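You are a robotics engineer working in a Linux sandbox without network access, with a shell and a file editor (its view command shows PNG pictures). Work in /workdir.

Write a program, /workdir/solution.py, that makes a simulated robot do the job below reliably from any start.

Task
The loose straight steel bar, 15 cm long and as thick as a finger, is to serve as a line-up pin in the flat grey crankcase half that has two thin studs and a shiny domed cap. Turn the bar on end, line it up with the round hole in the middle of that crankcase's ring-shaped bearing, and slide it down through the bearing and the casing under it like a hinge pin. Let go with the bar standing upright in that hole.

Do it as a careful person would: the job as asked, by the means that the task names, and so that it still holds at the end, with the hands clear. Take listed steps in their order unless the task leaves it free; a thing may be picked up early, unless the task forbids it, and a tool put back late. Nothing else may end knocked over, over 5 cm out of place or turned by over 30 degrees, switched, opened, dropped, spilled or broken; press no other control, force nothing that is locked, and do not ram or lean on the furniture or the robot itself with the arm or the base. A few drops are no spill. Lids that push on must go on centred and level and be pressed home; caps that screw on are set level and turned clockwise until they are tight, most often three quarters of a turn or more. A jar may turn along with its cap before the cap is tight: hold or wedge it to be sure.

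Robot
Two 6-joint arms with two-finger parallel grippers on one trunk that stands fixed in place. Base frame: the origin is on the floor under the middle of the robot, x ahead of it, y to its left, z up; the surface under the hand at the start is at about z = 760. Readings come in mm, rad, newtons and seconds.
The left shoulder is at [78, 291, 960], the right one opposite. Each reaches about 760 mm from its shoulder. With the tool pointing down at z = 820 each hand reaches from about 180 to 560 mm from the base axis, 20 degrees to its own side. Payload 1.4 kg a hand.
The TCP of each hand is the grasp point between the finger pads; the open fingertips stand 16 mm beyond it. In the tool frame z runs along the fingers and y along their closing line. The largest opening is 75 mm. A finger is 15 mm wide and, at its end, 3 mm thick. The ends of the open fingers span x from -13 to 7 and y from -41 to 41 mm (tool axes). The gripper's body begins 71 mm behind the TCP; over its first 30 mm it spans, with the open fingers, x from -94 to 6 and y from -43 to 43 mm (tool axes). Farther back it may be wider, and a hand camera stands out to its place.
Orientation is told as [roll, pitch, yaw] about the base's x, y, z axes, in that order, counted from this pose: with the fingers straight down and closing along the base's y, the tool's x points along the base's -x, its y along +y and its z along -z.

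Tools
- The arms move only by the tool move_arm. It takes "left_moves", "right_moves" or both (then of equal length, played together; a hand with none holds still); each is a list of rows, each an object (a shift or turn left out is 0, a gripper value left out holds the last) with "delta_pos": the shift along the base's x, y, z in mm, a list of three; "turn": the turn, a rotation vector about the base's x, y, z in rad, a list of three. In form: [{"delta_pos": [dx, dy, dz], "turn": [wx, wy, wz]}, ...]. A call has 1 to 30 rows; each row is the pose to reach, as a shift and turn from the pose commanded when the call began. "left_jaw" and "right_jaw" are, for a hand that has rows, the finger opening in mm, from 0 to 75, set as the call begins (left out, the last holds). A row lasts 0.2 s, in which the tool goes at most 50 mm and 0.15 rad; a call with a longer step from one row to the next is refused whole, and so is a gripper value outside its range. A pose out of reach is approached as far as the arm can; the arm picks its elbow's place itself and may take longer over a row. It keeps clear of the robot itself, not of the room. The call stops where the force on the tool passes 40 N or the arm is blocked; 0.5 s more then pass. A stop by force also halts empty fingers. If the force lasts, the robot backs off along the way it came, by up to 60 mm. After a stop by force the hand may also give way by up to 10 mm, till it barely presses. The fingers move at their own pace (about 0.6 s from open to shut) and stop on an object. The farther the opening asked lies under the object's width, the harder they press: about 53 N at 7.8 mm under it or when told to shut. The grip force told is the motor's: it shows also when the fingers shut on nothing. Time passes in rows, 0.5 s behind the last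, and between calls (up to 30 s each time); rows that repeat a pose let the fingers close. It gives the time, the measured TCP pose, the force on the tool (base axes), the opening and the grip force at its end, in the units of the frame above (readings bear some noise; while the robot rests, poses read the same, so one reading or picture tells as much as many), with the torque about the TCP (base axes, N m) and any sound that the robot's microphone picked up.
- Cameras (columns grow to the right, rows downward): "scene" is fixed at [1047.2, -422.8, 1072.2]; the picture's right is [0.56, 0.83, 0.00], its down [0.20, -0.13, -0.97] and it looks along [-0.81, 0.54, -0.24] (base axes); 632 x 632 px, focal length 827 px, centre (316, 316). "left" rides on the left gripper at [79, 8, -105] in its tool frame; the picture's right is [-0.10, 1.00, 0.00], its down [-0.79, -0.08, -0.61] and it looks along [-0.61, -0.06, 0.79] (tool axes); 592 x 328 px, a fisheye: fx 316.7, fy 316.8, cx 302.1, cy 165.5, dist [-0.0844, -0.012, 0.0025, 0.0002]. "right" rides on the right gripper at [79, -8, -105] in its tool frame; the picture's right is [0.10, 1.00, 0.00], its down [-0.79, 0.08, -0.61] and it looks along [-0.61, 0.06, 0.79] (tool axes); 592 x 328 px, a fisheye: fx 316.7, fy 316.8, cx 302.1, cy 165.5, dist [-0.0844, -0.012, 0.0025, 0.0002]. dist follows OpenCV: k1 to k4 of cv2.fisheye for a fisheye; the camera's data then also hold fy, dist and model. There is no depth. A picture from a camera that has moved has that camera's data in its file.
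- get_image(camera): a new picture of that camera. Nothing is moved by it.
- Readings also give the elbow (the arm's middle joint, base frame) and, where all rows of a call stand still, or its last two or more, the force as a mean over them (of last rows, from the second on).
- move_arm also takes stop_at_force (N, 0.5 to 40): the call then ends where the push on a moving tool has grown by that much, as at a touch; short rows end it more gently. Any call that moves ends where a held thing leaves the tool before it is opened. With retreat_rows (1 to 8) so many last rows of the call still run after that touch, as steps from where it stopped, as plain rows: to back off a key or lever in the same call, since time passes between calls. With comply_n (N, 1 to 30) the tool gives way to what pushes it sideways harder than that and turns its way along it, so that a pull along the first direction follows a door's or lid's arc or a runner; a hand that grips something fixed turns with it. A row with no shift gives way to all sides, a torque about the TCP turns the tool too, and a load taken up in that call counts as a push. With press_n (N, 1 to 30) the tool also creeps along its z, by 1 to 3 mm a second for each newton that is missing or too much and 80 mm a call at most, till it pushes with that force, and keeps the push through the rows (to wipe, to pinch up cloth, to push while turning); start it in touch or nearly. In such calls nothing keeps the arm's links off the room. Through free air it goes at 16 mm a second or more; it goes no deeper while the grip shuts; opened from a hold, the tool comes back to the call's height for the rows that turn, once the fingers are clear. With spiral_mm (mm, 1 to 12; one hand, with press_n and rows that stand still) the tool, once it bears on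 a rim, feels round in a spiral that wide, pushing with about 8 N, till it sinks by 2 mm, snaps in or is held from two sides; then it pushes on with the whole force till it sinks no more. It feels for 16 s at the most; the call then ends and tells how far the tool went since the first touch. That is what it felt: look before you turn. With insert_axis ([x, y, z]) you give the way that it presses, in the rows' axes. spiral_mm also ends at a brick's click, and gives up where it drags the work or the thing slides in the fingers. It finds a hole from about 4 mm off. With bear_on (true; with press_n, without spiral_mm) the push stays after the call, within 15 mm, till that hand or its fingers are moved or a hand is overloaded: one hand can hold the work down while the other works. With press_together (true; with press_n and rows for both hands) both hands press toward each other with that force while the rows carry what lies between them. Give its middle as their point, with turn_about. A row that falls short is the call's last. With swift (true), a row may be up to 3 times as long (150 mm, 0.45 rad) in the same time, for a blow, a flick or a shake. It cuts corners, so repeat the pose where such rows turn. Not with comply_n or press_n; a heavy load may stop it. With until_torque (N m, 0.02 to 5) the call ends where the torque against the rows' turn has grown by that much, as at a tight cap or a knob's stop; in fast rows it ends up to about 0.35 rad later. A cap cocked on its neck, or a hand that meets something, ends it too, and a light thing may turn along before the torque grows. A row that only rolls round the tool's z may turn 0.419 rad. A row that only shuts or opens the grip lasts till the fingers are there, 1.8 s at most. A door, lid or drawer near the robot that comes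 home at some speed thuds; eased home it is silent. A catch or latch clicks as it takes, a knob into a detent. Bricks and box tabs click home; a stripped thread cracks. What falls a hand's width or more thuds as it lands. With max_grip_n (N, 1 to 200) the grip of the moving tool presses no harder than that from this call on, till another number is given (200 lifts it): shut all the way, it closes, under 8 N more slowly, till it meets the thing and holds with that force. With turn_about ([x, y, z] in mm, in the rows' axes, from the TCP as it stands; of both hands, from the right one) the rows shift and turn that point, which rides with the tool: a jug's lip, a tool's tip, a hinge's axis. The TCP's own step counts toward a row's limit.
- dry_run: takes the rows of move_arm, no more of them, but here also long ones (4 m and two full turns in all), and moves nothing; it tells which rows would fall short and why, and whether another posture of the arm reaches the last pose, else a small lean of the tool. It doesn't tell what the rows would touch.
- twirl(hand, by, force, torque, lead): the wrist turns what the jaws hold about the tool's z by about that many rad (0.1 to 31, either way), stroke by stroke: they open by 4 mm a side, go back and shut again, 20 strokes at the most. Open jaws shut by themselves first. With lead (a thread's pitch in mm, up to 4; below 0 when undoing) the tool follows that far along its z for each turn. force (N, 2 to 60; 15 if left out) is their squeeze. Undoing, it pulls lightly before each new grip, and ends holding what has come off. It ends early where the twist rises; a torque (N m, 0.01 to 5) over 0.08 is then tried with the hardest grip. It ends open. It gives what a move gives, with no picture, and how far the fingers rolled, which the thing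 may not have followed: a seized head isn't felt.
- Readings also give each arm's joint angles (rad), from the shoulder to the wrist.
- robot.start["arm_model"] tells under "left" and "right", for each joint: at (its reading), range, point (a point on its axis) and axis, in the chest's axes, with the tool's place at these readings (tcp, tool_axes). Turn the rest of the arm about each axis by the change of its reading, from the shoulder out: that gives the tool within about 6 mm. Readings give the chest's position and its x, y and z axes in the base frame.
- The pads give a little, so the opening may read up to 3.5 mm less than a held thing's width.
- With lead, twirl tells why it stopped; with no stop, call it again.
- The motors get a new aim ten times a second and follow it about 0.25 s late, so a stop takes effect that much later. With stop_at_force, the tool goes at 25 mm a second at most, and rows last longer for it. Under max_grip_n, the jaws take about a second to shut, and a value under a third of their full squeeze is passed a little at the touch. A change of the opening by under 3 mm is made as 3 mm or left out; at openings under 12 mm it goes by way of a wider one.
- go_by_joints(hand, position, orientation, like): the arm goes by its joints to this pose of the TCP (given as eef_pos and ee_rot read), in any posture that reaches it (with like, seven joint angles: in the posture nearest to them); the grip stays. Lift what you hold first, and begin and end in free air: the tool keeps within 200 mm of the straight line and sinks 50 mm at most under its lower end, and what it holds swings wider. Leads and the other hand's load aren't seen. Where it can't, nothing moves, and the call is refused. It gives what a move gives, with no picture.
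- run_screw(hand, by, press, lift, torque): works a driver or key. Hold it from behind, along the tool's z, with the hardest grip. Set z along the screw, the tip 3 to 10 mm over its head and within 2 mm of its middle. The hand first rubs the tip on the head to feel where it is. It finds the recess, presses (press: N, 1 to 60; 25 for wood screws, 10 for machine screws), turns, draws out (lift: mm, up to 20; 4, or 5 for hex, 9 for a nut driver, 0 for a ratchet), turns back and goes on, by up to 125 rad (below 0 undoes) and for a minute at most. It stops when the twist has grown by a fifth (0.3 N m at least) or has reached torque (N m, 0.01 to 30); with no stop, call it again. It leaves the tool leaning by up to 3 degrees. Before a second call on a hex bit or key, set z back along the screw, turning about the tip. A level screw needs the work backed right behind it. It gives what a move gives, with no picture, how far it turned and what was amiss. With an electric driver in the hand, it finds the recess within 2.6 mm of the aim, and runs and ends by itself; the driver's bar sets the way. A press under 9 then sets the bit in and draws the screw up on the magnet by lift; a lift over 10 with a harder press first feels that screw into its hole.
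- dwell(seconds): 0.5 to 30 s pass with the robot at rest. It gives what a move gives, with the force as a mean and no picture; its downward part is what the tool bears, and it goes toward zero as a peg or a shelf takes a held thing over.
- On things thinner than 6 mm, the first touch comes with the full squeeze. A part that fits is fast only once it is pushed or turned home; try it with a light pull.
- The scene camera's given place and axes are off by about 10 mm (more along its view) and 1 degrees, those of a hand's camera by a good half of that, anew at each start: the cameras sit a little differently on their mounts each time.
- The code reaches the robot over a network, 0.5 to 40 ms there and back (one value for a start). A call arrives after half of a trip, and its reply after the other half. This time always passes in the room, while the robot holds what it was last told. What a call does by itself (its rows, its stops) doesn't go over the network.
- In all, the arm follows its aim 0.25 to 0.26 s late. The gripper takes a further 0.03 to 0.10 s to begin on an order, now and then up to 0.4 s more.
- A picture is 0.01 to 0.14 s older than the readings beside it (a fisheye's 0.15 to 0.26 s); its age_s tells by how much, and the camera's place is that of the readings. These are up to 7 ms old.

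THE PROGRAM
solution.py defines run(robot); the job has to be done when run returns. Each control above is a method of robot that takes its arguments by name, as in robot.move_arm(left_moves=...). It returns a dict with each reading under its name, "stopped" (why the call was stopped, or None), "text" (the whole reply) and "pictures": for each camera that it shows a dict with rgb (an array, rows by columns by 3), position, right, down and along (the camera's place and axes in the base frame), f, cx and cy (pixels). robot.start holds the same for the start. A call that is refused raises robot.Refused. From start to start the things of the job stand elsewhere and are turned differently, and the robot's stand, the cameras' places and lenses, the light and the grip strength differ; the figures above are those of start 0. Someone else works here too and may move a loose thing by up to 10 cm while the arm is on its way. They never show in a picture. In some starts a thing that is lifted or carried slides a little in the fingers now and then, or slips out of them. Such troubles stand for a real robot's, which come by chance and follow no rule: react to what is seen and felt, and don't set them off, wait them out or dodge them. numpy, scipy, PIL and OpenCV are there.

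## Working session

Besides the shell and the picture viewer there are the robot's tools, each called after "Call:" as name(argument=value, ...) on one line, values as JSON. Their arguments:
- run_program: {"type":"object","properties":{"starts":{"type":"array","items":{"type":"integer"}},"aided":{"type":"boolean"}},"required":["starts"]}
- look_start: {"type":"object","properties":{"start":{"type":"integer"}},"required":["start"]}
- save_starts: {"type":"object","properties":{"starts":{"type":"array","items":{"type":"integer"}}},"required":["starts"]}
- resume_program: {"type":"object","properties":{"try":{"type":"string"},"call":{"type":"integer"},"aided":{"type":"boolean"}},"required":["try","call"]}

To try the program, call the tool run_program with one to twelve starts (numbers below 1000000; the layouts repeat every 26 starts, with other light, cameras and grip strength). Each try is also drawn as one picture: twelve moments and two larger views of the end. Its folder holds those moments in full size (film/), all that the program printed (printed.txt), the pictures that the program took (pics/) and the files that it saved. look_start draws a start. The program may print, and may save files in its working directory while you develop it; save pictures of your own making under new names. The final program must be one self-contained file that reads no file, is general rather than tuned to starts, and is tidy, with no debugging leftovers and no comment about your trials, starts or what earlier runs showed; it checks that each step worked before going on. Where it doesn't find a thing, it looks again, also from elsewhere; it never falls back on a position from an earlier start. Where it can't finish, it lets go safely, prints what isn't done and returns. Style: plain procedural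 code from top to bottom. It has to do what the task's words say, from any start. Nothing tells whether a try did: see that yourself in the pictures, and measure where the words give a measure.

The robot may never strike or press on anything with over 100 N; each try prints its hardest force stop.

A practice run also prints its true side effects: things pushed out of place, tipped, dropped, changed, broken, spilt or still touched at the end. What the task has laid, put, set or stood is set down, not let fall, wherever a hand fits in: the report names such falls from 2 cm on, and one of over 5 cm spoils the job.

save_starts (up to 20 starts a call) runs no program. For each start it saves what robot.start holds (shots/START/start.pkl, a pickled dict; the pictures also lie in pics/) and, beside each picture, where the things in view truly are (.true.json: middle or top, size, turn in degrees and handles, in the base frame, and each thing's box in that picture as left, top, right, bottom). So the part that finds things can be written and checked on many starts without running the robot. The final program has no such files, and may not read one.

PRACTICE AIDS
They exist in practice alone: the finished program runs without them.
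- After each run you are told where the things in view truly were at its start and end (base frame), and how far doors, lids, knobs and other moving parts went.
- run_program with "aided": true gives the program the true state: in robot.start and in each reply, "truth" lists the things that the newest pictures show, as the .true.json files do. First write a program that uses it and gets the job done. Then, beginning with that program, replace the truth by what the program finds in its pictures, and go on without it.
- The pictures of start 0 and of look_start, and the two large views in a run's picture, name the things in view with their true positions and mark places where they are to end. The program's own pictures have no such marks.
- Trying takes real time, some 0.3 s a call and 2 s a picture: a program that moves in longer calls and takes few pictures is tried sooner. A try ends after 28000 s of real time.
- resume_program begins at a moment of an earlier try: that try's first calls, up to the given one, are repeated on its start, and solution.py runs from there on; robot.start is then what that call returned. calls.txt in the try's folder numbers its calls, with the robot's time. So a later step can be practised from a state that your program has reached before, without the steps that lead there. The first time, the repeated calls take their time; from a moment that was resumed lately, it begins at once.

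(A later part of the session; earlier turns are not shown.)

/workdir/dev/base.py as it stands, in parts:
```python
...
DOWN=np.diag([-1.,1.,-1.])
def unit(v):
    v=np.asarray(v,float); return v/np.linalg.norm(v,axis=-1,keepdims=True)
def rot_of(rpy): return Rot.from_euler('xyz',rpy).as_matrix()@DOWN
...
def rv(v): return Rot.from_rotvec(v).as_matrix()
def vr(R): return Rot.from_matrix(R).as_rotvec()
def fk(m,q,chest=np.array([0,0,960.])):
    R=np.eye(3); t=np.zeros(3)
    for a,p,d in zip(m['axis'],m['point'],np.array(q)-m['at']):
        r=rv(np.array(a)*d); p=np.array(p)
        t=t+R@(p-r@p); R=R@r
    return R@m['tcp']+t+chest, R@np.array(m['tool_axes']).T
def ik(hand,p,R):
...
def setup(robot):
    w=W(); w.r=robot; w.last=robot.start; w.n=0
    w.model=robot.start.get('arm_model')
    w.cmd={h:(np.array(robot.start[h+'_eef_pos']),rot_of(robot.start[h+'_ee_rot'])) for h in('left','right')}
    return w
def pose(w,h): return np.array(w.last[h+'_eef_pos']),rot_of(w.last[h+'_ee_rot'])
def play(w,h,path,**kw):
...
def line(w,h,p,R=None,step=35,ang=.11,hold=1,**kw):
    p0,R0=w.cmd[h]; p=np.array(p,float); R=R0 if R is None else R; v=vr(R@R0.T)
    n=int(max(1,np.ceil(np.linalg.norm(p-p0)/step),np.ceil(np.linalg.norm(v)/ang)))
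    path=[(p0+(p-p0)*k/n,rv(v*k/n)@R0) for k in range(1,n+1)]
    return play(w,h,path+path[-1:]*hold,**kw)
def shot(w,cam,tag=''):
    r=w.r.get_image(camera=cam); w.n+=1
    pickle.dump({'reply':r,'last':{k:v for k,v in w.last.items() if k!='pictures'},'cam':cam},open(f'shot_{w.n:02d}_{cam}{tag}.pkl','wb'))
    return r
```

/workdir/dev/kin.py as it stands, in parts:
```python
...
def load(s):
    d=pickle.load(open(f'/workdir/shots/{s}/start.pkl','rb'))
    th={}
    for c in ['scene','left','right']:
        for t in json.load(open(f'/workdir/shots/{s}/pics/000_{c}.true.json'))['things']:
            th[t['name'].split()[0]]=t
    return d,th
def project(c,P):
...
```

View /workdir/dev/z.png

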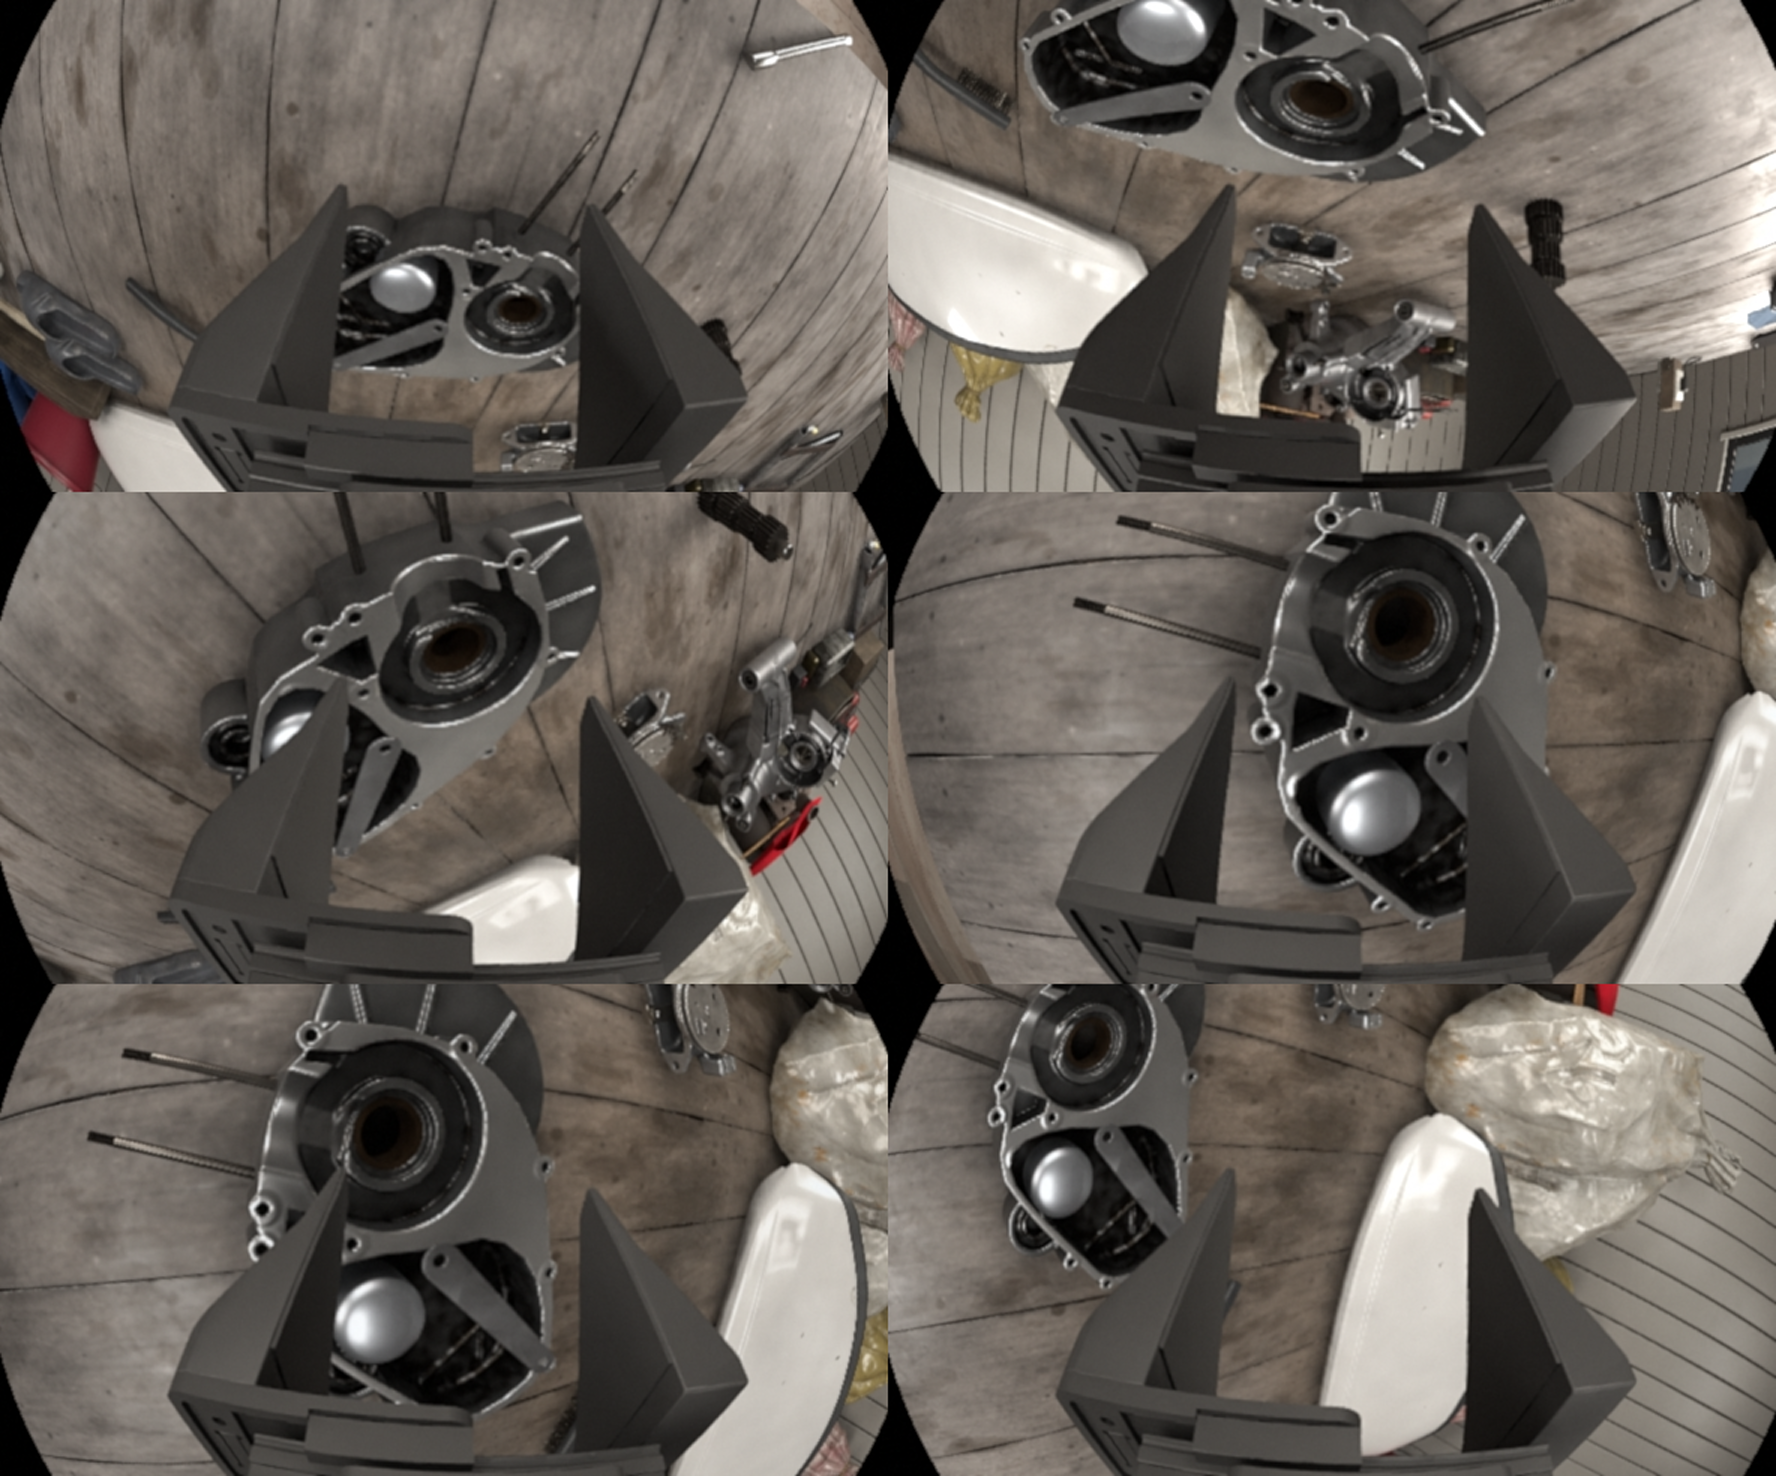

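```bash
cd /workdir/dev; cat >> kin.py <<'E'
def shots(run):
    import glob
    out=[]
    for f in sorted(glob.glob(f'/workdir/runs/{run}/shot_*.pkl')):
        d=pickle.load(open(f,'rb')); c=d['reply']['pictures'][d['cam']]; c=dict(c); c['name']=d['cam']; c['last']=d['last']; c['truth']=d['reply'].get('truth'); c['file']=f
        out.append(c)
    return out
def rectify(c,centre,half,res,img=None):
    n=int(2*half/res); g=(np.arange(n)-(n-1)/2)*res
    X,Y=np.meshgrid(-g,-g,indexing='ij')
    P=np.stack([X+centre[0],Y+centre[1],np.full_like(X,centre[2])],-1)
    uv=project(c,P).astype(np.float32)
    return cv2.remap(c['rgb'] if img is None else img,uv[...,0],uv[...,1],cv2.INTER_CUBIC)
E
python3 - <<'E'
from kin import *
S=shots('004_start4')
ims=[]
for c in S[:6]:
    im=rectify(c,[607,-57,800],62.5,0.25)[:,:,::-1]
    im=(255*(im/255.)**0.55).astype(np.uint8)
    ims.append(im); print(c['position'])
cv2.imwrite('z.png',np.vstack([np.hstack(ims[r*3:r*3+3]) for r in range(2)]))
E
```

```text
[ 321.1 -156.5 1095.2]
[ 403.  -133.2  981.7]
[ 420.   -55.1 1006.3]
[ 527.6  -48.  1039.1]
[ 542.7  -46.  1053.2]
[ 499.8  -58.1 1156.2]
```

View /workdir/dev/z.png

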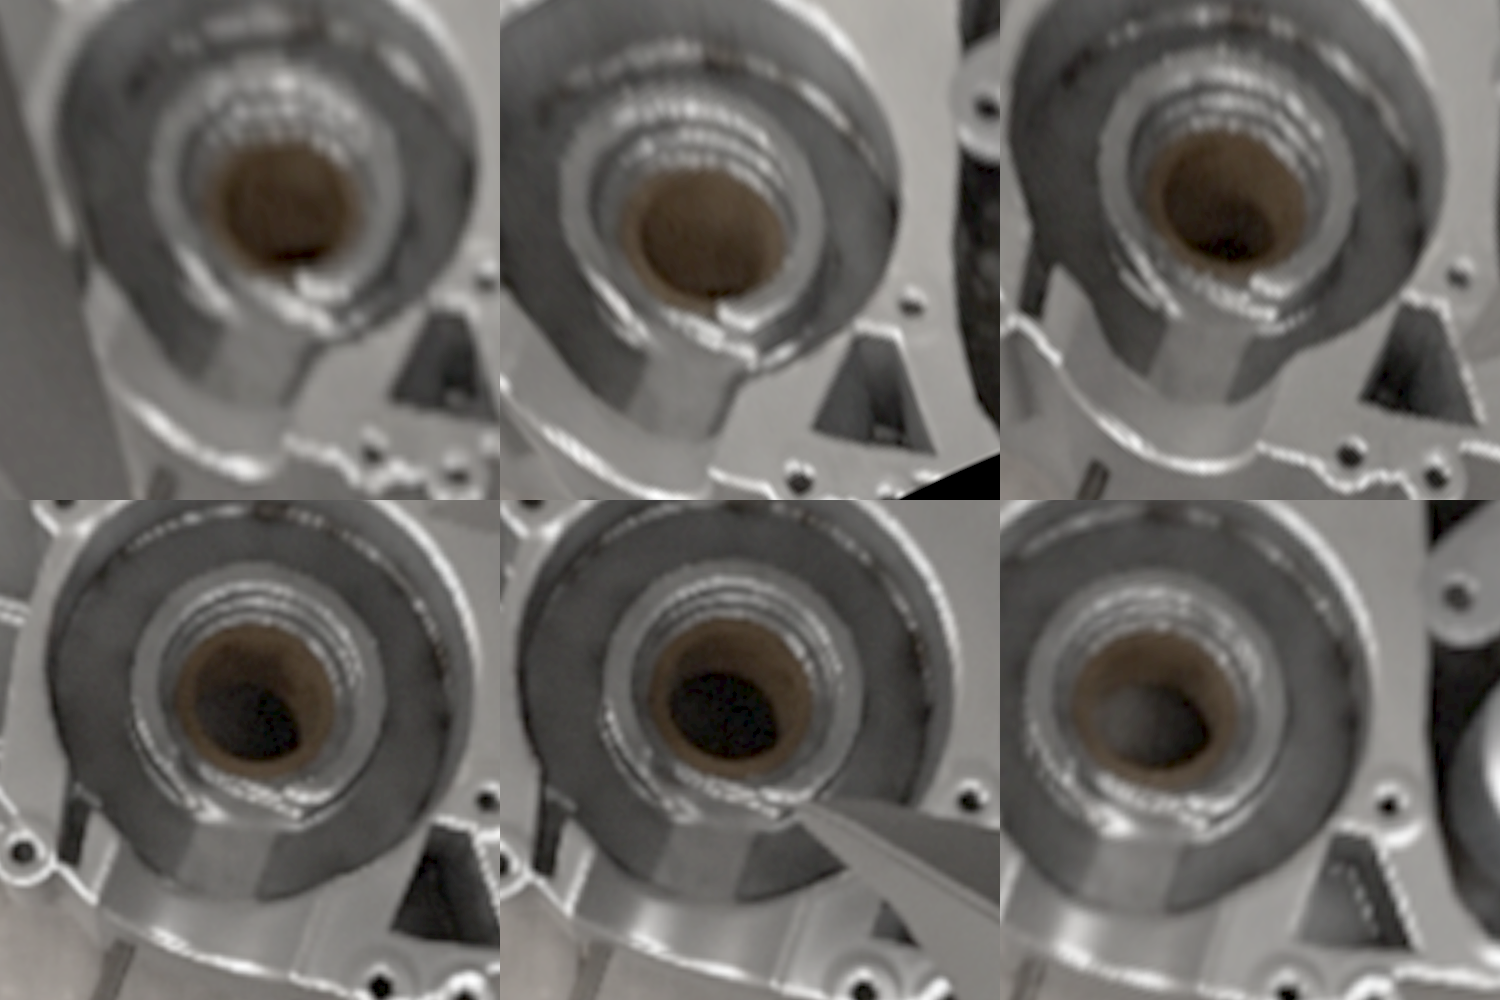

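```bash
cd /workdir; cat >> dev/base.py <<'E'
UP=np.array([0,0,1.])
def side(h): return 1 if h=='left' else -1
def foot(h): return np.array([60,300.*side(h),0])
def flat(v): return unit(np.array([v[0],v[1],0.]))
def slack(h,p,R):
    q,d=ik(h,p,R)
    return min((510-d)/100,1.52-abs(q[4]),1.5-abs(q[5]-np.pi/2),2.04-abs(q[6]),(d-150)/100)
def frame(x,z):
    z=unit(z); x=unit(x-z*(x@z)); return np.column_stack([x,np.cross(z,x),z])
def along_bar(b,back,phi):
    "tool x toward b, fingers pointing away from back, slanted toward b"
    return frame(b,-back*np.cos(phi)+b*np.sin(phi))
def swing(w,h,p,R,step=35,ang=.11,hold=1,**kw):
    p0,R0=w.cmd[h]; p=np.array(p,float)
    q0,q1=ik(h,p0,R0)[0],ik(h,p,R)[0]; m=w.model[h]
    ts=np.linspace(0,1,61); path=[]
    for t in ts:
        a,A=fk(m,q0+(q1-q0)*t); b=a.copy(); b[2]=max(a[2],p0[2]+(p[2]-p0[2])*t)
        for k in (1,.75,.5,.25,0):
            c=a+(b-a)*k
            if slack(h,c,A)>0: break
        path.append((c,A))
    s=np.cumsum([0]+[max(np.linalg.norm(b[0]-a[0])/step,np.linalg.norm(vr(b[1]@a[1].T))/ang) for a,b in zip(path,path[1:])])
    n=int(np.ceil(s[-1]*1.1))+1
    out=[path[int(round(np.interp(s[-1]*k/n,s,np.arange(61))))] for k in range(1,n)]+[(p,R)]*(1+hold)
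    return play(w,h,out,**kw)
def settle(w,h,p,R,n=2,**kw):
    for i in range(n):
        a,A=pose(w,h); c,C=w.cmd[h]
        if np.linalg.norm(p-a)<1.5 and np.linalg.norm(vr(R@A.T))<.01: break
        line(w,h,c+p-a,R@A.T@C,**kw)
def thing(r,name):
    for t in r.get('truth',[]):
        if t['name'].startswith(name): return t
def camloc(w,h):
    s=w.r.start; c=s['pictures'][h]; R=rot_of(s[h+'_ee_rot'])
    return R.T@(c['position']-np.array(s[h+'_eef_pos'])), R.T@np.array([c['right'],c['down'],c['along']]).T
E
cat dev/base.py > solution.py; cat >> solution.py <<'E'
def run(robot):
    w=setup(robot)
    bar=thing(robot.start,'ext'); hole=np.array(thing(robot.start,'stator')['top']); hole[2]=760
    y=np.radians(bar['yaw']); b=-np.array([np.cos(y),np.sin(y),0]); c=np.array(bar['centre'])
    h='left'; phi=np.radians(20)
    R=along_bar(b,UP,phi); g=c-45*b; g[2]=766
    p=g-12*R[:,2]
    print('slack',slack(h,p,R),slack(h,p+80*UP,R))
    line(w,'right',[300,-300,950],DOWN)
    swing(w,h,p+90*UP,R,left_jaw=50); shot(w,h)
    line(w,h,p+40*UP,R); settle(w,h,p+40*UP,R); shot(w,h)
    line(w,h,w.cmd[h][0]-20*UP,step=8)
    for i in range(12):
        line(w,h,w.cmd[h][0]-3*UP)
    shot(w,h); shot(w,'scene')
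    line(w,h,w.cmd[h][0]+6*UP)
    line(w,h,w.cmd[h][0],hold=5,left_jaw=0); print(w.last['text'])
    shot(w,h)
    line(w,h,w.cmd[h][0]+60*UP,step=15)
    print(thing(shot(w,h),'ext')); shot(w,'scene')
    e=flat(hole-foot(h)); R=along_bar(-UP,-e,phi)
    p=hole+120*UP-12*R[:,2]
    print('slack',slack(h,p,R),slack(h,p+90*UP,R))
    swing(w,h,p+90*UP-200*e,R)
    print(thing(shot(w,h),'ext')); shot(w,'scene')
    line(w,h,p+90*UP,R); settle(w,h,p+90*UP,R)
    print(thing(shot(w,h),'ext')); shot(w,'scene')
E
```

```text
(no output)
```

Call:
run_program(starts=[3], aided=true)

```text
start 3: the program ran to its end; ended at 31 s after 35 calls; force stops 0; side effects: extension bar is still touched; picture: runs/005_start3/film.png
truly, at the start (base frame, mm): extension bar middle [364.0, 151.0, 769.0], turned 16.0 degrees; stator seat on the outer side of the flywheel side top [657.0, -57.0, 777.0], turned -90.0 degrees; gear cluster middle [680.0, 200.0, 805.0], turned -90.0 degrees; domed hub cap middle [652.0, -162.0, 798.0], turned -90.0 degrees; flywheel side crankcase middle [630.0, -100.0, 789.0], turned -90.0 degrees; steel strap middle [727.0, -169.0, 819.0], turned -45.0 degrees
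truly, at the end (base frame, mm): extension bar middle [656.0, -51.0, 911.0], turned 55.0 degrees; stator seat on the outer side of the flywheel side top [657.0, -57.0, 777.0], turned -90.0 degrees; flywheel side crankcase middle [630.0, -100.0, 789.0], turned -90.0 degrees; domed hub cap middle [652.0, -162.0, 798.0], turned -90.0 degrees; steel strap middle [727.0, -169.0, 819.0], turned -45.0 degrees; gear cluster middle [680.0, 200.0, 805.0], turned -90.0 degrees; selector wheel middle [928.0, 70.0, 807.0], turned to 0.0 degrees (shut -36.0, open 36.0); lever roller middle [917.0, 110.0, 811.0], turned to 0.1 degrees (shut 0.0, open 360.0); roller lever middle [931.0, 117.0, 814.0], turned to 0.1 degrees (shut 0.0, open 18.0); gear selector middle [933.0, 72.0, 788.0], turned -70.0 degrees; wire brush middle [844.0, -414.0, 775.0], turned 68.0 degrees
truly, parts that move: selector wheel turns from -36 (shut) to 36 (open) degrees: 0 at the start, 0 to 0 on the way, 0 at the end; roller lever turns from 0 (shut) to 18 (open) degrees: 0.1 at the start, 0.1 to 0.1 on the way, 0.1 at the end; lever roller turns from 0 (shut) to 360 (open) degrees: 0.1 at the start, 0.1 to 0.1 on the way, 0.1 at the end
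 0.49] []
left t 21.1 stop None p [411.  162.4 774.9] err [ 1.096 -2.67  13.647] [-0.711 -0.277  0.197] F [-2.2, 0.1, 4.0] T [0.0, 0.02, -0.07] w 10.3 53.8 q [0.236, 1.068, 0.0, 1.159, 1.229, 1.382, 0.496] []
t: 21.1
left_eef_pos: [411.0, 162.4, 774.9]
left_ee_rot: [-0.01, 0.365, 0.288]
left_ft_force: [-2.2, 0.1, 4.0]
left_mean force: [-2.9, 0.9, 4.0]
left_wrist_torque: [0.0, 0.02, -0.07]
left_width: 10.3
left_gripper_force: 53.8
left_joint angles: [0.236, 1.068, 0.0, 1.159, 1.229, 1.382, 0.496]
left_elbow: [304.1, 241.0, 1087.0]
right_eef_pos: [300.4, -299.2, 949.2]
right_ee_rot: [-0.005, 0.004, -0.005]
right_ft_force: [2.5, 0.2, 1.9]
right_mean force: [2.97, 0.28, 0.81]
right_wrist_torque: [-0.01, 0.02, -0.07]
right_width: 75.0
right_gripper_force: 0.0
right_joint angles: [0.005, 0.058, 0.0, 1.888, 1.199, 1.576, 0.01]
right_elbow: [95.3, -300.0, 1223.9]
left joints allow a turn about the tool's z of: [2.618, -1.571]
chest position: [0.0, 0.0, 960.1]
chest axes: [[1.0, 0.0, 0.0], [0.0, 1.0, 0.0], [0.0, 0.0, 1.0]]
left t 22.6 stop None p [408.8 164.6 811.4] err [-1.104 -0.47  -9.853] [0.009 0.117 0.004] F [1.4, -0.4, -3.5] T [-0.07, -0.1, -0.01] w 10.3 54.4 q [0.236, 1.005, 0.0, 1.129, 1.33, 1.393, 0.496] []
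{'name': 'extension bar', 'centre': [363.0, 150.0, 805.0], 'size': [150.0, 18.0, 19.0], 'yaw': 19.0, 'tilt': 2, 'foot_top_z': [795.0, 814.0]}
slack 0.5381212596669053 0.3579226760933398
left t 27.2 stop None p [473.8  54.3 961.3] err [ -1.871   2.867 -12.804] [1.095 2.528 0.117] F [3.6, -1.6, -2.0] T [0.0, 0.1, -0.04] w 10.3 54.1 q [0.534, 0.147, 0.0, 2.19, -0.372, 1.566, 0.003] []
{'name': 'extension bar', 'centre': [479.0, 54.0, 900.0], 'size': [150.0, 18.0, 19.0], 'yaw': 11.0, 'tilt': 87, 'foot_top_z': [825.0, 976.0]}
left t 29.1 stop None p [644.2 -46.7 970.6] err [-3.122  4.513 -3.504] [ 0.325  1.187 -0.059] F [-8.7, 5.9, -3.1] T [-0.09, -0.04, -0.03] w 10.3 54.4 q [0.534, 0.866, 0.0, 1.075, 0.0, 1.564, 0.003] []
left t 30.0 stop None p [646.  -50.6 970.1] err [-4.444  5.125 -7.508] [0.638 1.915 0.071] F [-5.2, 4.1, -1.3] T [-0.04, 0.08, -0.04] w 10.3 53.9 q [0.539, 0.88, 0.0, 1.056, -0.003, 1.573, 0.002] []
left t 30.9 stop None p [648.1 -50.8 973.5] err [-3.666  5.538 -8.113] [ 0.836  1.778 -0.03 ] F [4.0, -2.4, -0.6] T [0.04, 0.12, 0.03] w 10.3 54.0 q [0.538, 0.881, 0.0, 1.051, -0.012, 1.571, -0.005] []
{'name': 'extension bar', 'centre': [656.0, -51.0, 911.0], 'size': [150.0, 18.0, 19.0], 'yaw': 55.0, 'tilt': 90, 'foot_top_z': [836.0, 986.0]}
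```

```bash
cd /workdir; head -24 runs/005_start3/printed.txt | cut -c1-200; cd dev; python3 - <<'E'
from kin import *
S=shots('005_start3')
L=[c['rgb'][:,:,::-1] for c in S if c['name']=='left']
M=[cv2.resize(c['rgb'][:,:,::-1],(444,444),interpolation=cv2.INTER_AREA) for c in S if c['name']=='scene']
print(len(L),len(M))
L+=[np.zeros_like(L[0])]*3
cv2.imwrite('z.png',np.vstack([np.hstack(L[r*3:r*3+3]) for r in range(3)]+[np.hstack(M)]))
E
```

```text
slack 0.2932338129419978 0.0682463397982287
right t 1.8 stop None p [ 300.4 -299.2  949.2] err [ 0.4  0.8 -0.8] [-0.286  0.23  -0.286] F [2.7, 0.3, 0.8] T [-0.02, 0.01, -0.03] w 75.0 0.0 q [0.005, 0.058, 0.0, 1.888, 1.199, 1.576, 0.01] []
left t 3.7 stop None p [410.1 163.8 868.5] err [-1.102 -0.735  1.224] [ 0.113 -0.805 -0.664] F [-4.0, 0.2, -1.0] T [0.02, -0.06, -0.04] w 50.0 0.0 q [0.244, 0.911, 0.0, 1.058, 1.466, 1.408, 0.489] []
left t 4.8 stop None p [412.5 164.  823.3] err [ 1.298 -0.535  6.024] [ 0.057 -1.    -0.511] F [-0.1, -0.2, 1.9] T [-0.01, 0.05, -0.02] w 50.0 0.0 q [0.243, 0.969, 0.0, 1.133, 1.33, 1.408, 0.487] []
left t 5.7 stop None p [410.2 165.4 816.7] err [0.296 0.33  5.447] [ 0.144 -0.918 -0.623] F [-0.9, 0.1, 1.7] T [0.05, 0.03, -0.05] w 50.0 0.1 q [0.237, 0.988, 0.0, 1.134, 1.328, 1.401, 0.489] []
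left t 7.0 stop None p [411.4 164.8 796.2] err [ 1.496 -0.27   4.947] [ 0.057 -1.003 -0.583] F [0.4, 0.1, 1.7] T [0.06, 0.01, -0.04] w 50.0 0.1 q [0.239, 1.023, 0.0, 1.15, 1.276, 1.401, 0.489] []
left t 8.0 stop None p [412.2 164.7 793.6] err [ 2.296 -0.37   5.347] [ 0.072 -1.059 -0.697] F [0.1, -1.0, 2.2] T [0.05, 0.04, -0.05] w 50.0 0.1 q [0.239, 1.03, 0.0, 1.15, 1.267, 1.401, 0.489] []
left t 8.9 stop None p [410.2 165.3 789.3] err [0.296 0.23  4.047] [ 0.183 -0.668 -0.663] F [-2.1, 1.6, 1.0] T [0.05, 0.06, -0.06] w 50.0 0.1 q [0.239, 1.037, 0.0, 1.157, 1.262, 1.401, 0.489] []
left t 9.8 stop None p [411.3 164.9 786.6] err [ 1.396 -0.17   4.347] [ 0.16  -0.973 -0.68 ] F [-3.5, 0.3, 1.9] T [0.03, 0.06, -0.07] w 50.0 0.0 q [0.239, 1.04, 0.0, 1.157, 1.251, 1.401, 0.489] []
left t 10.7 stop None p [411.8 164.8 783.8] err [ 1.896 -0.27   4.547] [ 0.057 -1.003 -0.64 ] F [-0.5, 0.5, 1.6] T [0.04, 0.0, -0.07] w 50.0 0.0 q [0.239, 1.047, 0.0, 1.157, 1.244, 1.401, 0.489] []
left t 11.6 stop None p [411.1 164.5 780.4] err [ 1.196 -0.57   4.147] [ 0.127 -0.863 -0.737] F [-3.4, 0.1, 2.1] T [0.03, -0.02, -0.06] w 50.0 0.1 q [0.239, 1.052, 0.0, 1.161, 1.236, 1.401, 0.489] []
left t 12.5 stop None p [411.9 164.9 778.8] err [ 1.996 -0.17   5.547] [ 0.089 -1.113 -0.583] F [-0.1, 0.4, 1.4] T [0.03, 0.07, -0.04] w 50.0 0.0 q [0.239, 1.054, 0.0, 1.162, 1.23, 1.401, 0.489] []
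left t 13.4 stop None p [411. 165. 776.] err [ 1.096 -0.07   5.747] [ 0.112 -0.808 -0.68 ] F [-0.5, 0.0, 2.6] T [-0.05, -0.07, -0.01] w 50.0 0.0 q [0.237, 1.063, 0.0, 1.162, 1.227, 1.401, 0.489] []
left t 14.4 stop None p [411.  164.7 775.8] err [ 1.096 -0.37   8.547] [ 0.112 -0.808 -0.68 ] F [-0.7, 0.9, 2.7] T [-0.04, -0.13, -0.03] w 49.9 0.1 q [0.239, 1.063, 0.0, 1.162, 1.227, 1.401, 0.489] []
left t 15.3 stop None p [410.9 164.6 775.6] err [ 0.996 -0.47  11.347] [ 0.112 -0.808 -0.68 ] F [-1.5, 1.7, 3.6] T [-0.01, -0.13, -0.02] w 49.9 0.1 q [0.239, 1.063, 0.0, 1.162, 1.227, 1.4, 0.489] []
left t 16.2 stop None p [411.1 164.4 775.2] err [ 1.196 -0.67  13.947] [-0.022 -0.728 -0.525] F [-5.0, 1.6, 4.8] T [-0.04, -0.13, 0.03] w 49.9 0.0 q [0.237, 1.065, 0.0, 1.162, 1.227, 1.398, 0.489] []
left t 17.1 stop None p [410.4 163.9 775. ] err [ 0.496 -1.17  16.747] [-0.158 -0.648 -0.541] F [-6.9, 3.7, 6.6] T [-0.08, -0.12, -0.04] w 49.9 0.0 q [0.239, 1.066, 0.0, 1.162, 1.227, 1.396, 0.49] []
left t 18.0 stop None p [410.5 164.1 774.8] err [ 0.596 -0.97  19.547] [-0.526 -0.339 -0.152] F [-2.2, 1.3, 5.8] T [-0.07, -0.11, 0.03] w 49.9 0.1 q [0.236, 1.07, 0.0, 1.157, 1.23, 1.389, 0.489] []
left t 19.0 stop None p [410.2 163.8 775.2] err [ 0.296 -1.27  13.947] [-0.455 -0.199 -0.307] F [-5.4, 1.4, 5.1] T [-0.07, -0.02, -0.02] w 49.9 0.0 q [0.236, 1.068, 0.0, 1.157, 1.232, 1.389, 0.49] []
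left t 21.1 stop None p [411.  162.4 774.9] err [ 1.096 -2.67  13.647] [-0.711 -0.277  0.197] F [-2.2, 0.1, 4.0] T [0.0, 0.02, -0.07] w 10.3 53.8 q [0.236, 1.068, 0.0, 1.159, 1.229, 1.382, 0.496] []
t: 21.1
left_eef_pos: [411.0, 162.4, 774.9]
left_ee_rot: [-0.01, 0.365, 0.288]
left_ft_force: [-2.2, 0.1, 4.0]
7 4
```

View /workdir/dev/z.png

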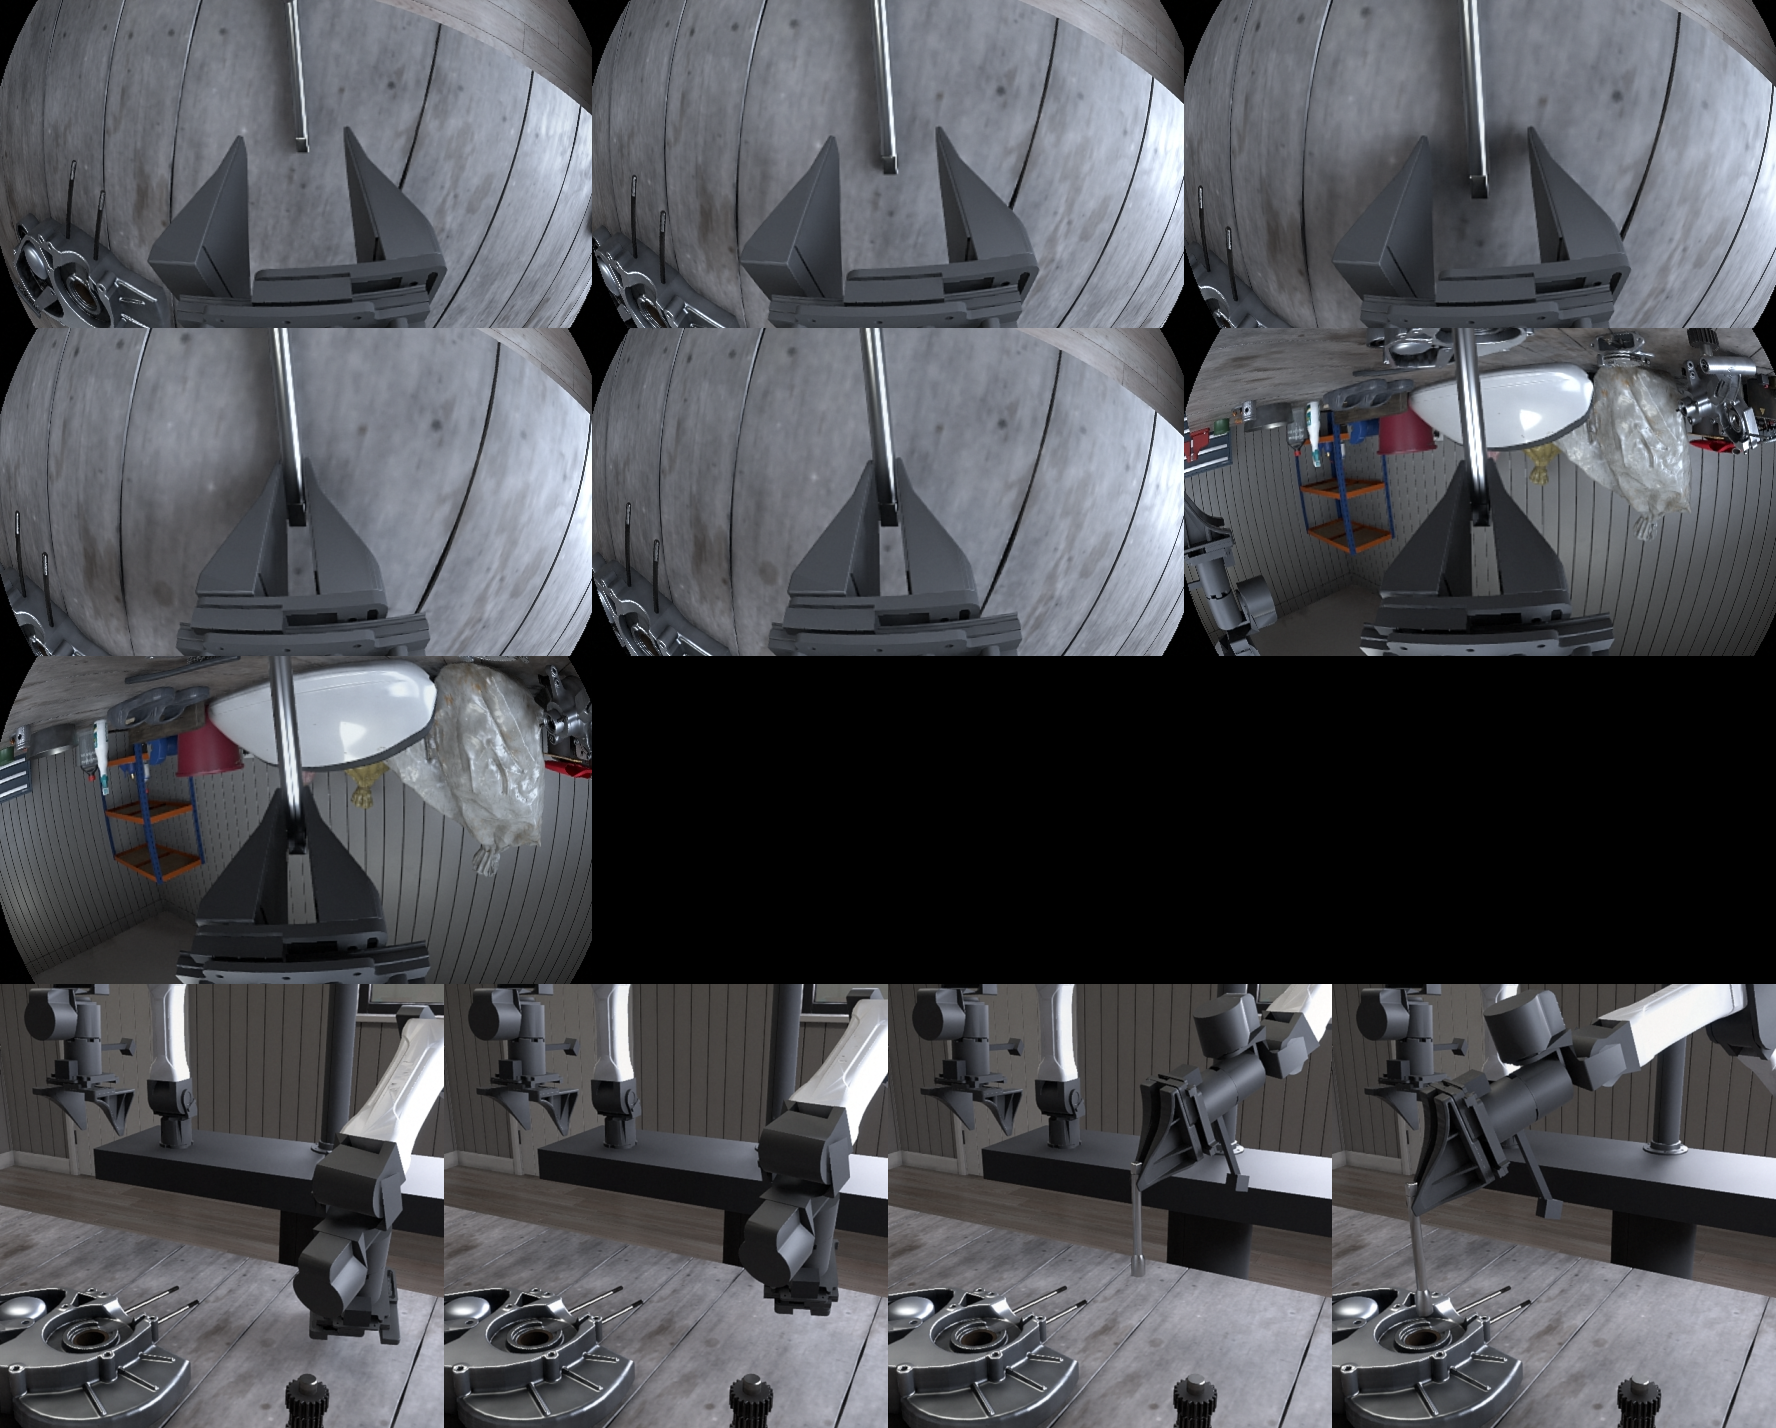

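```bash
cd /workdir; cat >> dev/base.py <<'E'
MOUNT={'left':(np.array([79.,8,-105]),np.array([[-.098,.995,0],[-.787,-.078,-.612],[-.609,-.060,.791]]).T),
       'right':(np.array([79.,-8,-105]),np.array([[.098,.995,0],[-.787,.078,-.612],[-.609,.060,.791]]).T)}
def eye_pose(h,C,target,roll=0,off=np.radians(15)):
    t,Rc=MOUNT[h]; v=unit(target-C)
    up=rv(v*roll)@unit(UP-v*v[2])
    along=v*np.cos(off)+up*np.sin(off); down=up*np.cos(off)-v*np.sin(off)
    A=np.column_stack([np.cross(down,along),down,along]); R=Rot.from_matrix(A@Rc.T).as_matrix()
    return C-R@t,R
def watch_pose(h,hole,az,dist=330,elev=np.radians(35)):
    T=np.array([hole[0],hole[1],805.])
    C=T+dist*np.array([np.cos(az)*np.cos(elev),np.sin(az)*np.cos(elev),np.sin(elev)])
    for roll in sorted(np.radians(np.arange(-60,61,5)),key=abs):
        p,R=eye_pose(h,C,T,roll,np.radians(13))
        if slack(h,p,R)>.04: return p,R,roll
E
cd dev; python3 - <<'E'
from base import *
for hole in ([607,-7,0],[657,-57,0],[707,-107,0],[707,-7,0],[607,-107,0]):
  hole=np.array(hole,float)
  for h in('left','right'):
    e=foot(h)-hole; a0=np.arctan2(e[1],e[0]); o=foot('left' if h=='right' else 'right')-hole
    print(hole,h,'sep',round(np.degrees(np.arccos(flat(e)@flat(o)))),end=' ')
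    for da in (0,15,30,45,60,75):
        r=watch_pose(h,hole,a0-side(h)*np.radians(da))
        print(da,None if r is None else round(np.degrees(r[2])),end=' | ')
    print()
E
```

```text
[607.  -7.   0.] left sep 57 0 0 | 15 0 | 30 0 | 45 10 | 60 25 | 75 None | 
[607.  -7.   0.] right sep 57 0 0 | 15 0 | 30 0 | 45 -5 | 60 -25 | 75 None | 
[657. -57.   0.] left sep 53 0 0 | 15 0 | 30 15 | 45 30 | 60 45 | 75 None | 
[657. -57.   0.] right sep 53 0 0 | 15 0 | 30 0 | 45 -15 | 60 -30 | 75 None | 
[ 707. -107.    0.] left sep 49 0 -60 | 15 45 | 30 45 | 45 50 | 60 None | 75 None | 
[ 707. -107.    0.] right sep 49 0 0 | 15 0 | 30 -10 | 45 -25 | 60 -40 | 75 None | 
[707.  -7.   0.] left sep 50 0 -20 | 15 15 | 30 25 | 45 35 | 60 55 | 75 None | 
[707.  -7.   0.] right sep 50 0 0 | 15 -15 | 30 -25 | 45 -35 | 60 -50 | 75 None | 
[ 607. -107.    0.] left sep 56 0 0 | 15 0 | 30 10 | 45 25 | 60 40 | 75 None | 
[ 607. -107.    0.] right sep 56 0 0 | 15 0 | 30 0 | 45 0 | 60 -15 | 75 None | 
```

```bash
cd /workdir; cat dev/base.py > solution.py; cat >> solution.py <<'E'
def touch(w,h,step=4,most=60):
    z0=w.cmd[h][0][2]
    for i in range(most//step):
        za=pose(w,h)[0][2]
        line(w,h,w.cmd[h][0]-step*UP)
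        if za-pose(w,h)[0][2]<1 and pose(w,h)[0][2]-w.cmd[h][0][2]>10: break
def run(robot):
    w=setup(robot)
    bar=thing(robot.start,'ext'); hole=np.array(thing(robot.start,'stator')['top']); hole[2]=760
    y=np.radians(bar['yaw']); b=-np.array([np.cos(y),np.sin(y),0]); c=np.array(bar['centre'])
    h='left'; o='right'; phi=np.radians(20)
    R=along_bar(b,UP,phi); g=c-45*b; g[2]=766
    p=g-12*R[:,2]
    print('slack',slack(h,p,R),slack(h,p+80*UP,R))
    e=foot(o)-hole; a0=np.arctan2(e[1],e[0])
    views=[watch_pose(o,hole,a0-side(o)*np.radians(da))[:2] for da in (0,50)]
    for v in views[::-1]:
        swing(w,o,*v); shot(w,o)
    swing(w,h,p+90*UP,R,left_jaw=50)
    line(w,h,p+40*UP,R); settle(w,h,p+40*UP,R)
    line(w,h,w.cmd[h][0]-30*UP,step=8)
    touch(w,h)
    line(w,h,w.cmd[h][0],hold=5,left_jaw=0)
    line(w,h,w.cmd[h][0]+70*UP,step=15)
    e=flat(hole-foot(h)); R=along_bar(-UP,-e,phi)
    p=hole+120*UP-12*R[:,2]
    swing(w,h,p+90*UP-200*e,R)
    line(w,h,p+85*UP,R); settle(w,h,p+85*UP,R)
    for v in views:
        swing(w,o,*v); t=thing(shot(w,o),'ext'); print(t)
    d=hole-t['centre']; d[2]=0
    line(w,h,w.cmd[h][0]+d-25*UP,step=10); print(thing(shot(w,o),'ext'))
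    line(w,h,w.cmd[h][0]-40*UP,step=10); print(thing(shot(w,o),'ext'))
    touch(w,h)
    for v in views[::-1]:
        swing(w,o,*v); t=thing(shot(w,o),'ext'); print(t)
    shot(w,'scene')
    line(w,h,w.cmd[h][0],hold=5,left_jaw=50); print(thing(shot(w,o),'ext'))
    line(w,h,w.cmd[h][0]-70*e+20*UP,step=15)
    for v in views:
        swing(w,o,*v); t=thing(shot(w,o),'ext'); print(t)
    shot(w,'scene')
E
```

```text
(no output)
```

Call:
run_program(starts=[3], aided=true)

```text
start 3: the program ran to its end; ended at 52 s after 43 calls; force stops 0; side effects: none; picture: runs/006_start3/film.png
truly, at the start (base frame, mm): extension bar middle [364.0, 151.0, 769.0], turned 16.0 degrees; stator seat on the outer side of the flywheel side top [657.0, -57.0, 777.0], turned -90.0 degrees; gear cluster middle [680.0, 200.0, 805.0], turned -90.0 degrees; domed hub cap middle [652.0, -162.0, 798.0], turned -90.0 degrees; flywheel side crankcase middle [630.0, -100.0, 789.0], turned -90.0 degrees; steel strap middle [727.0, -169.0, 819.0], turned -45.0 degrees
truly, at the end (base frame, mm): extension bar middle [393.0, 76.0, 766.0], turned 9.0 degrees; flywheel side crankcase middle [630.0, -100.0, 789.0], turned -90.0 degrees; domed hub cap middle [652.0, -162.0, 798.0], turned -90.0 degrees; steel strap middle [727.0, -169.0, 819.0], turned -45.0 degrees; gear cluster middle [680.0, 200.0, 805.0], turned -90.0 degrees; selector wheel middle [928.0, 70.0, 807.0], turned to 0.0 degrees (shut -36.0, open 36.0); gear selector middle [933.0, 72.0, 788.0], turned -70.0 degrees; roller lever middle [931.0, 117.0, 814.0], turned to 0.1 degrees (shut 0.0, open 18.0); wire brush middle [844.0, -414.0, 775.0], turned 68.0 degrees
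truly, parts that move: selector wheel turns from -36 (shut) to 36 (open) degrees: 0 at the start, 0 to 0 on the way, 0 at the end; roller lever turns from 0 (shut) to 18 (open) degrees: 0.1 at the start, 0.1 to 0.1 on the way, 0.1 at the end
, 0.117, 1.573, 0.0] []
{'name': 'extension bar', 'centre': [393.0, 76.0, 766.0], 'size': [150.0, 18.0, 19.0], 'yaw': 9.0, 'tilt': 169, 'foot_top_z': [750.0, 781.0]}
left t 38.7 stop None p [685.3 -71.5 900.5] err [-225.744  113.925    7.492] [0.537 1.507 0.227] F [7.6, -4.5, -0.1] T [-0.02, 0.07, -0.01] w 0.0 36.4 q [0.536, 1.244, 0.0, 0.616, 0.101, 1.573, 0.0] []
left t 39.6 stop None p [686.6 -72.2 901.9] err [-224.444  113.225   12.892] [0.283 1.125 0.172] F [6.1, -4.0, -1.0] T [0.02, 0.06, 0.0] w 0.0 36.7 q [0.536, 1.244, 0.0, 0.616, 0.093, 1.573, 0.0] []
right t 40.7 stop None p [ 601.2 -195.9  946. ] err [-0.494  0.7    3.834] [-0.182 -0.376 -0.197] F [-5.7, 0.0, -0.9] T [-0.01, 0.01, -0.07] w 75.0 0.1 q [0.138, 0.862, 0.0, 0.773, 1.101, 1.159, -1.215] []
{'name': 'extension bar', 'centre': [393.0, 76.0, 766.0], 'size': [150.0, 18.0, 19.0], 'yaw': 9.0, 'tilt': 169, 'foot_top_z': [750.0, 781.0]}
right t 44.1 stop None p [ 519.1 -113.6  937.4] err [ 0.016 -0.698 -6.22 ] [-0.002  1.039  0.228] F [3.9, 0.9, 0.0] T [0.01, 0.02, 0.04] w 75.0 0.0 q [0.374, 0.578, 0.0, 1.283, 0.768, 1.555, 0.087] []
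{'name': 'extension bar', 'centre': [393.0, 76.0, 766.0], 'size': [150.0, 18.0, 19.0], 'yaw': 9.0, 'tilt': 169, 'foot_top_z': [750.0, 781.0]}
left t 46.2 stop None p [687.  -72.  901.9] err [-224.044  113.425   12.892] [0.201 0.906 0.221] F [7.0, -3.7, -0.4] T [-0.01, 0.05, 0.0] w 50.4 0.0 q [0.536, 1.244, 0.0, 0.618, 0.087, 1.573, -0.002] []
{'name': 'extension bar', 'centre': [393.0, 76.0, 766.0], 'size': [150.0, 18.0, 19.0], 'yaw': 9.0, 'tilt': 169, 'foot_top_z': [750.0, 781.0]}
left t 48.0 stop None p [627.8 -37.  920.5] err [-223.166  112.5     11.492] [ 0.388  1.129 -0.015] F [5.5, -3.2, -0.8] T [0.01, 0.09, 0.01] w 50.4 0.1 q [0.536, 0.84, 0.0, 1.314, -0.199, 1.571, -0.003] []
right t 49.1 stop None p [ 519.  -113.3  937.4] err [-0.084 -0.398 -6.22 ] [-0.002  1.039  0.228] F [4.4, 0.6, -0.1] T [0.01, 0.04, 0.06] w 75.0 0.1 q [0.374, 0.578, 0.0, 1.285, 0.768, 1.557, 0.087] []
{'name': 'extension bar', 'centre': [393.0, 76.0, 766.0], 'size': [150.0, 18.0, 19.0], 'yaw': 9.0, 'tilt': 169, 'foot_top_z': [750.0, 781.0]}
right t 52.4 stop None p [ 600.7 -196.1  946.1] err [-0.994  0.5    3.934] [-0.299 -0.419 -0.225] F [0.0, 1.4, -0.8] T [-0.04, 0.04, -0.12] w 75.0 0.1 q [0.138, 0.857, 0.0, 0.784, 1.096, 1.162, -1.215] []
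{'name': 'extension bar', 'centre': [393.0, 76.0, 766.0], 'size': [150.0, 18.0, 19.0], 'yaw': 9.0, 'tilt': 169, 'foot_top_z': [750.0, 781.0]}
```

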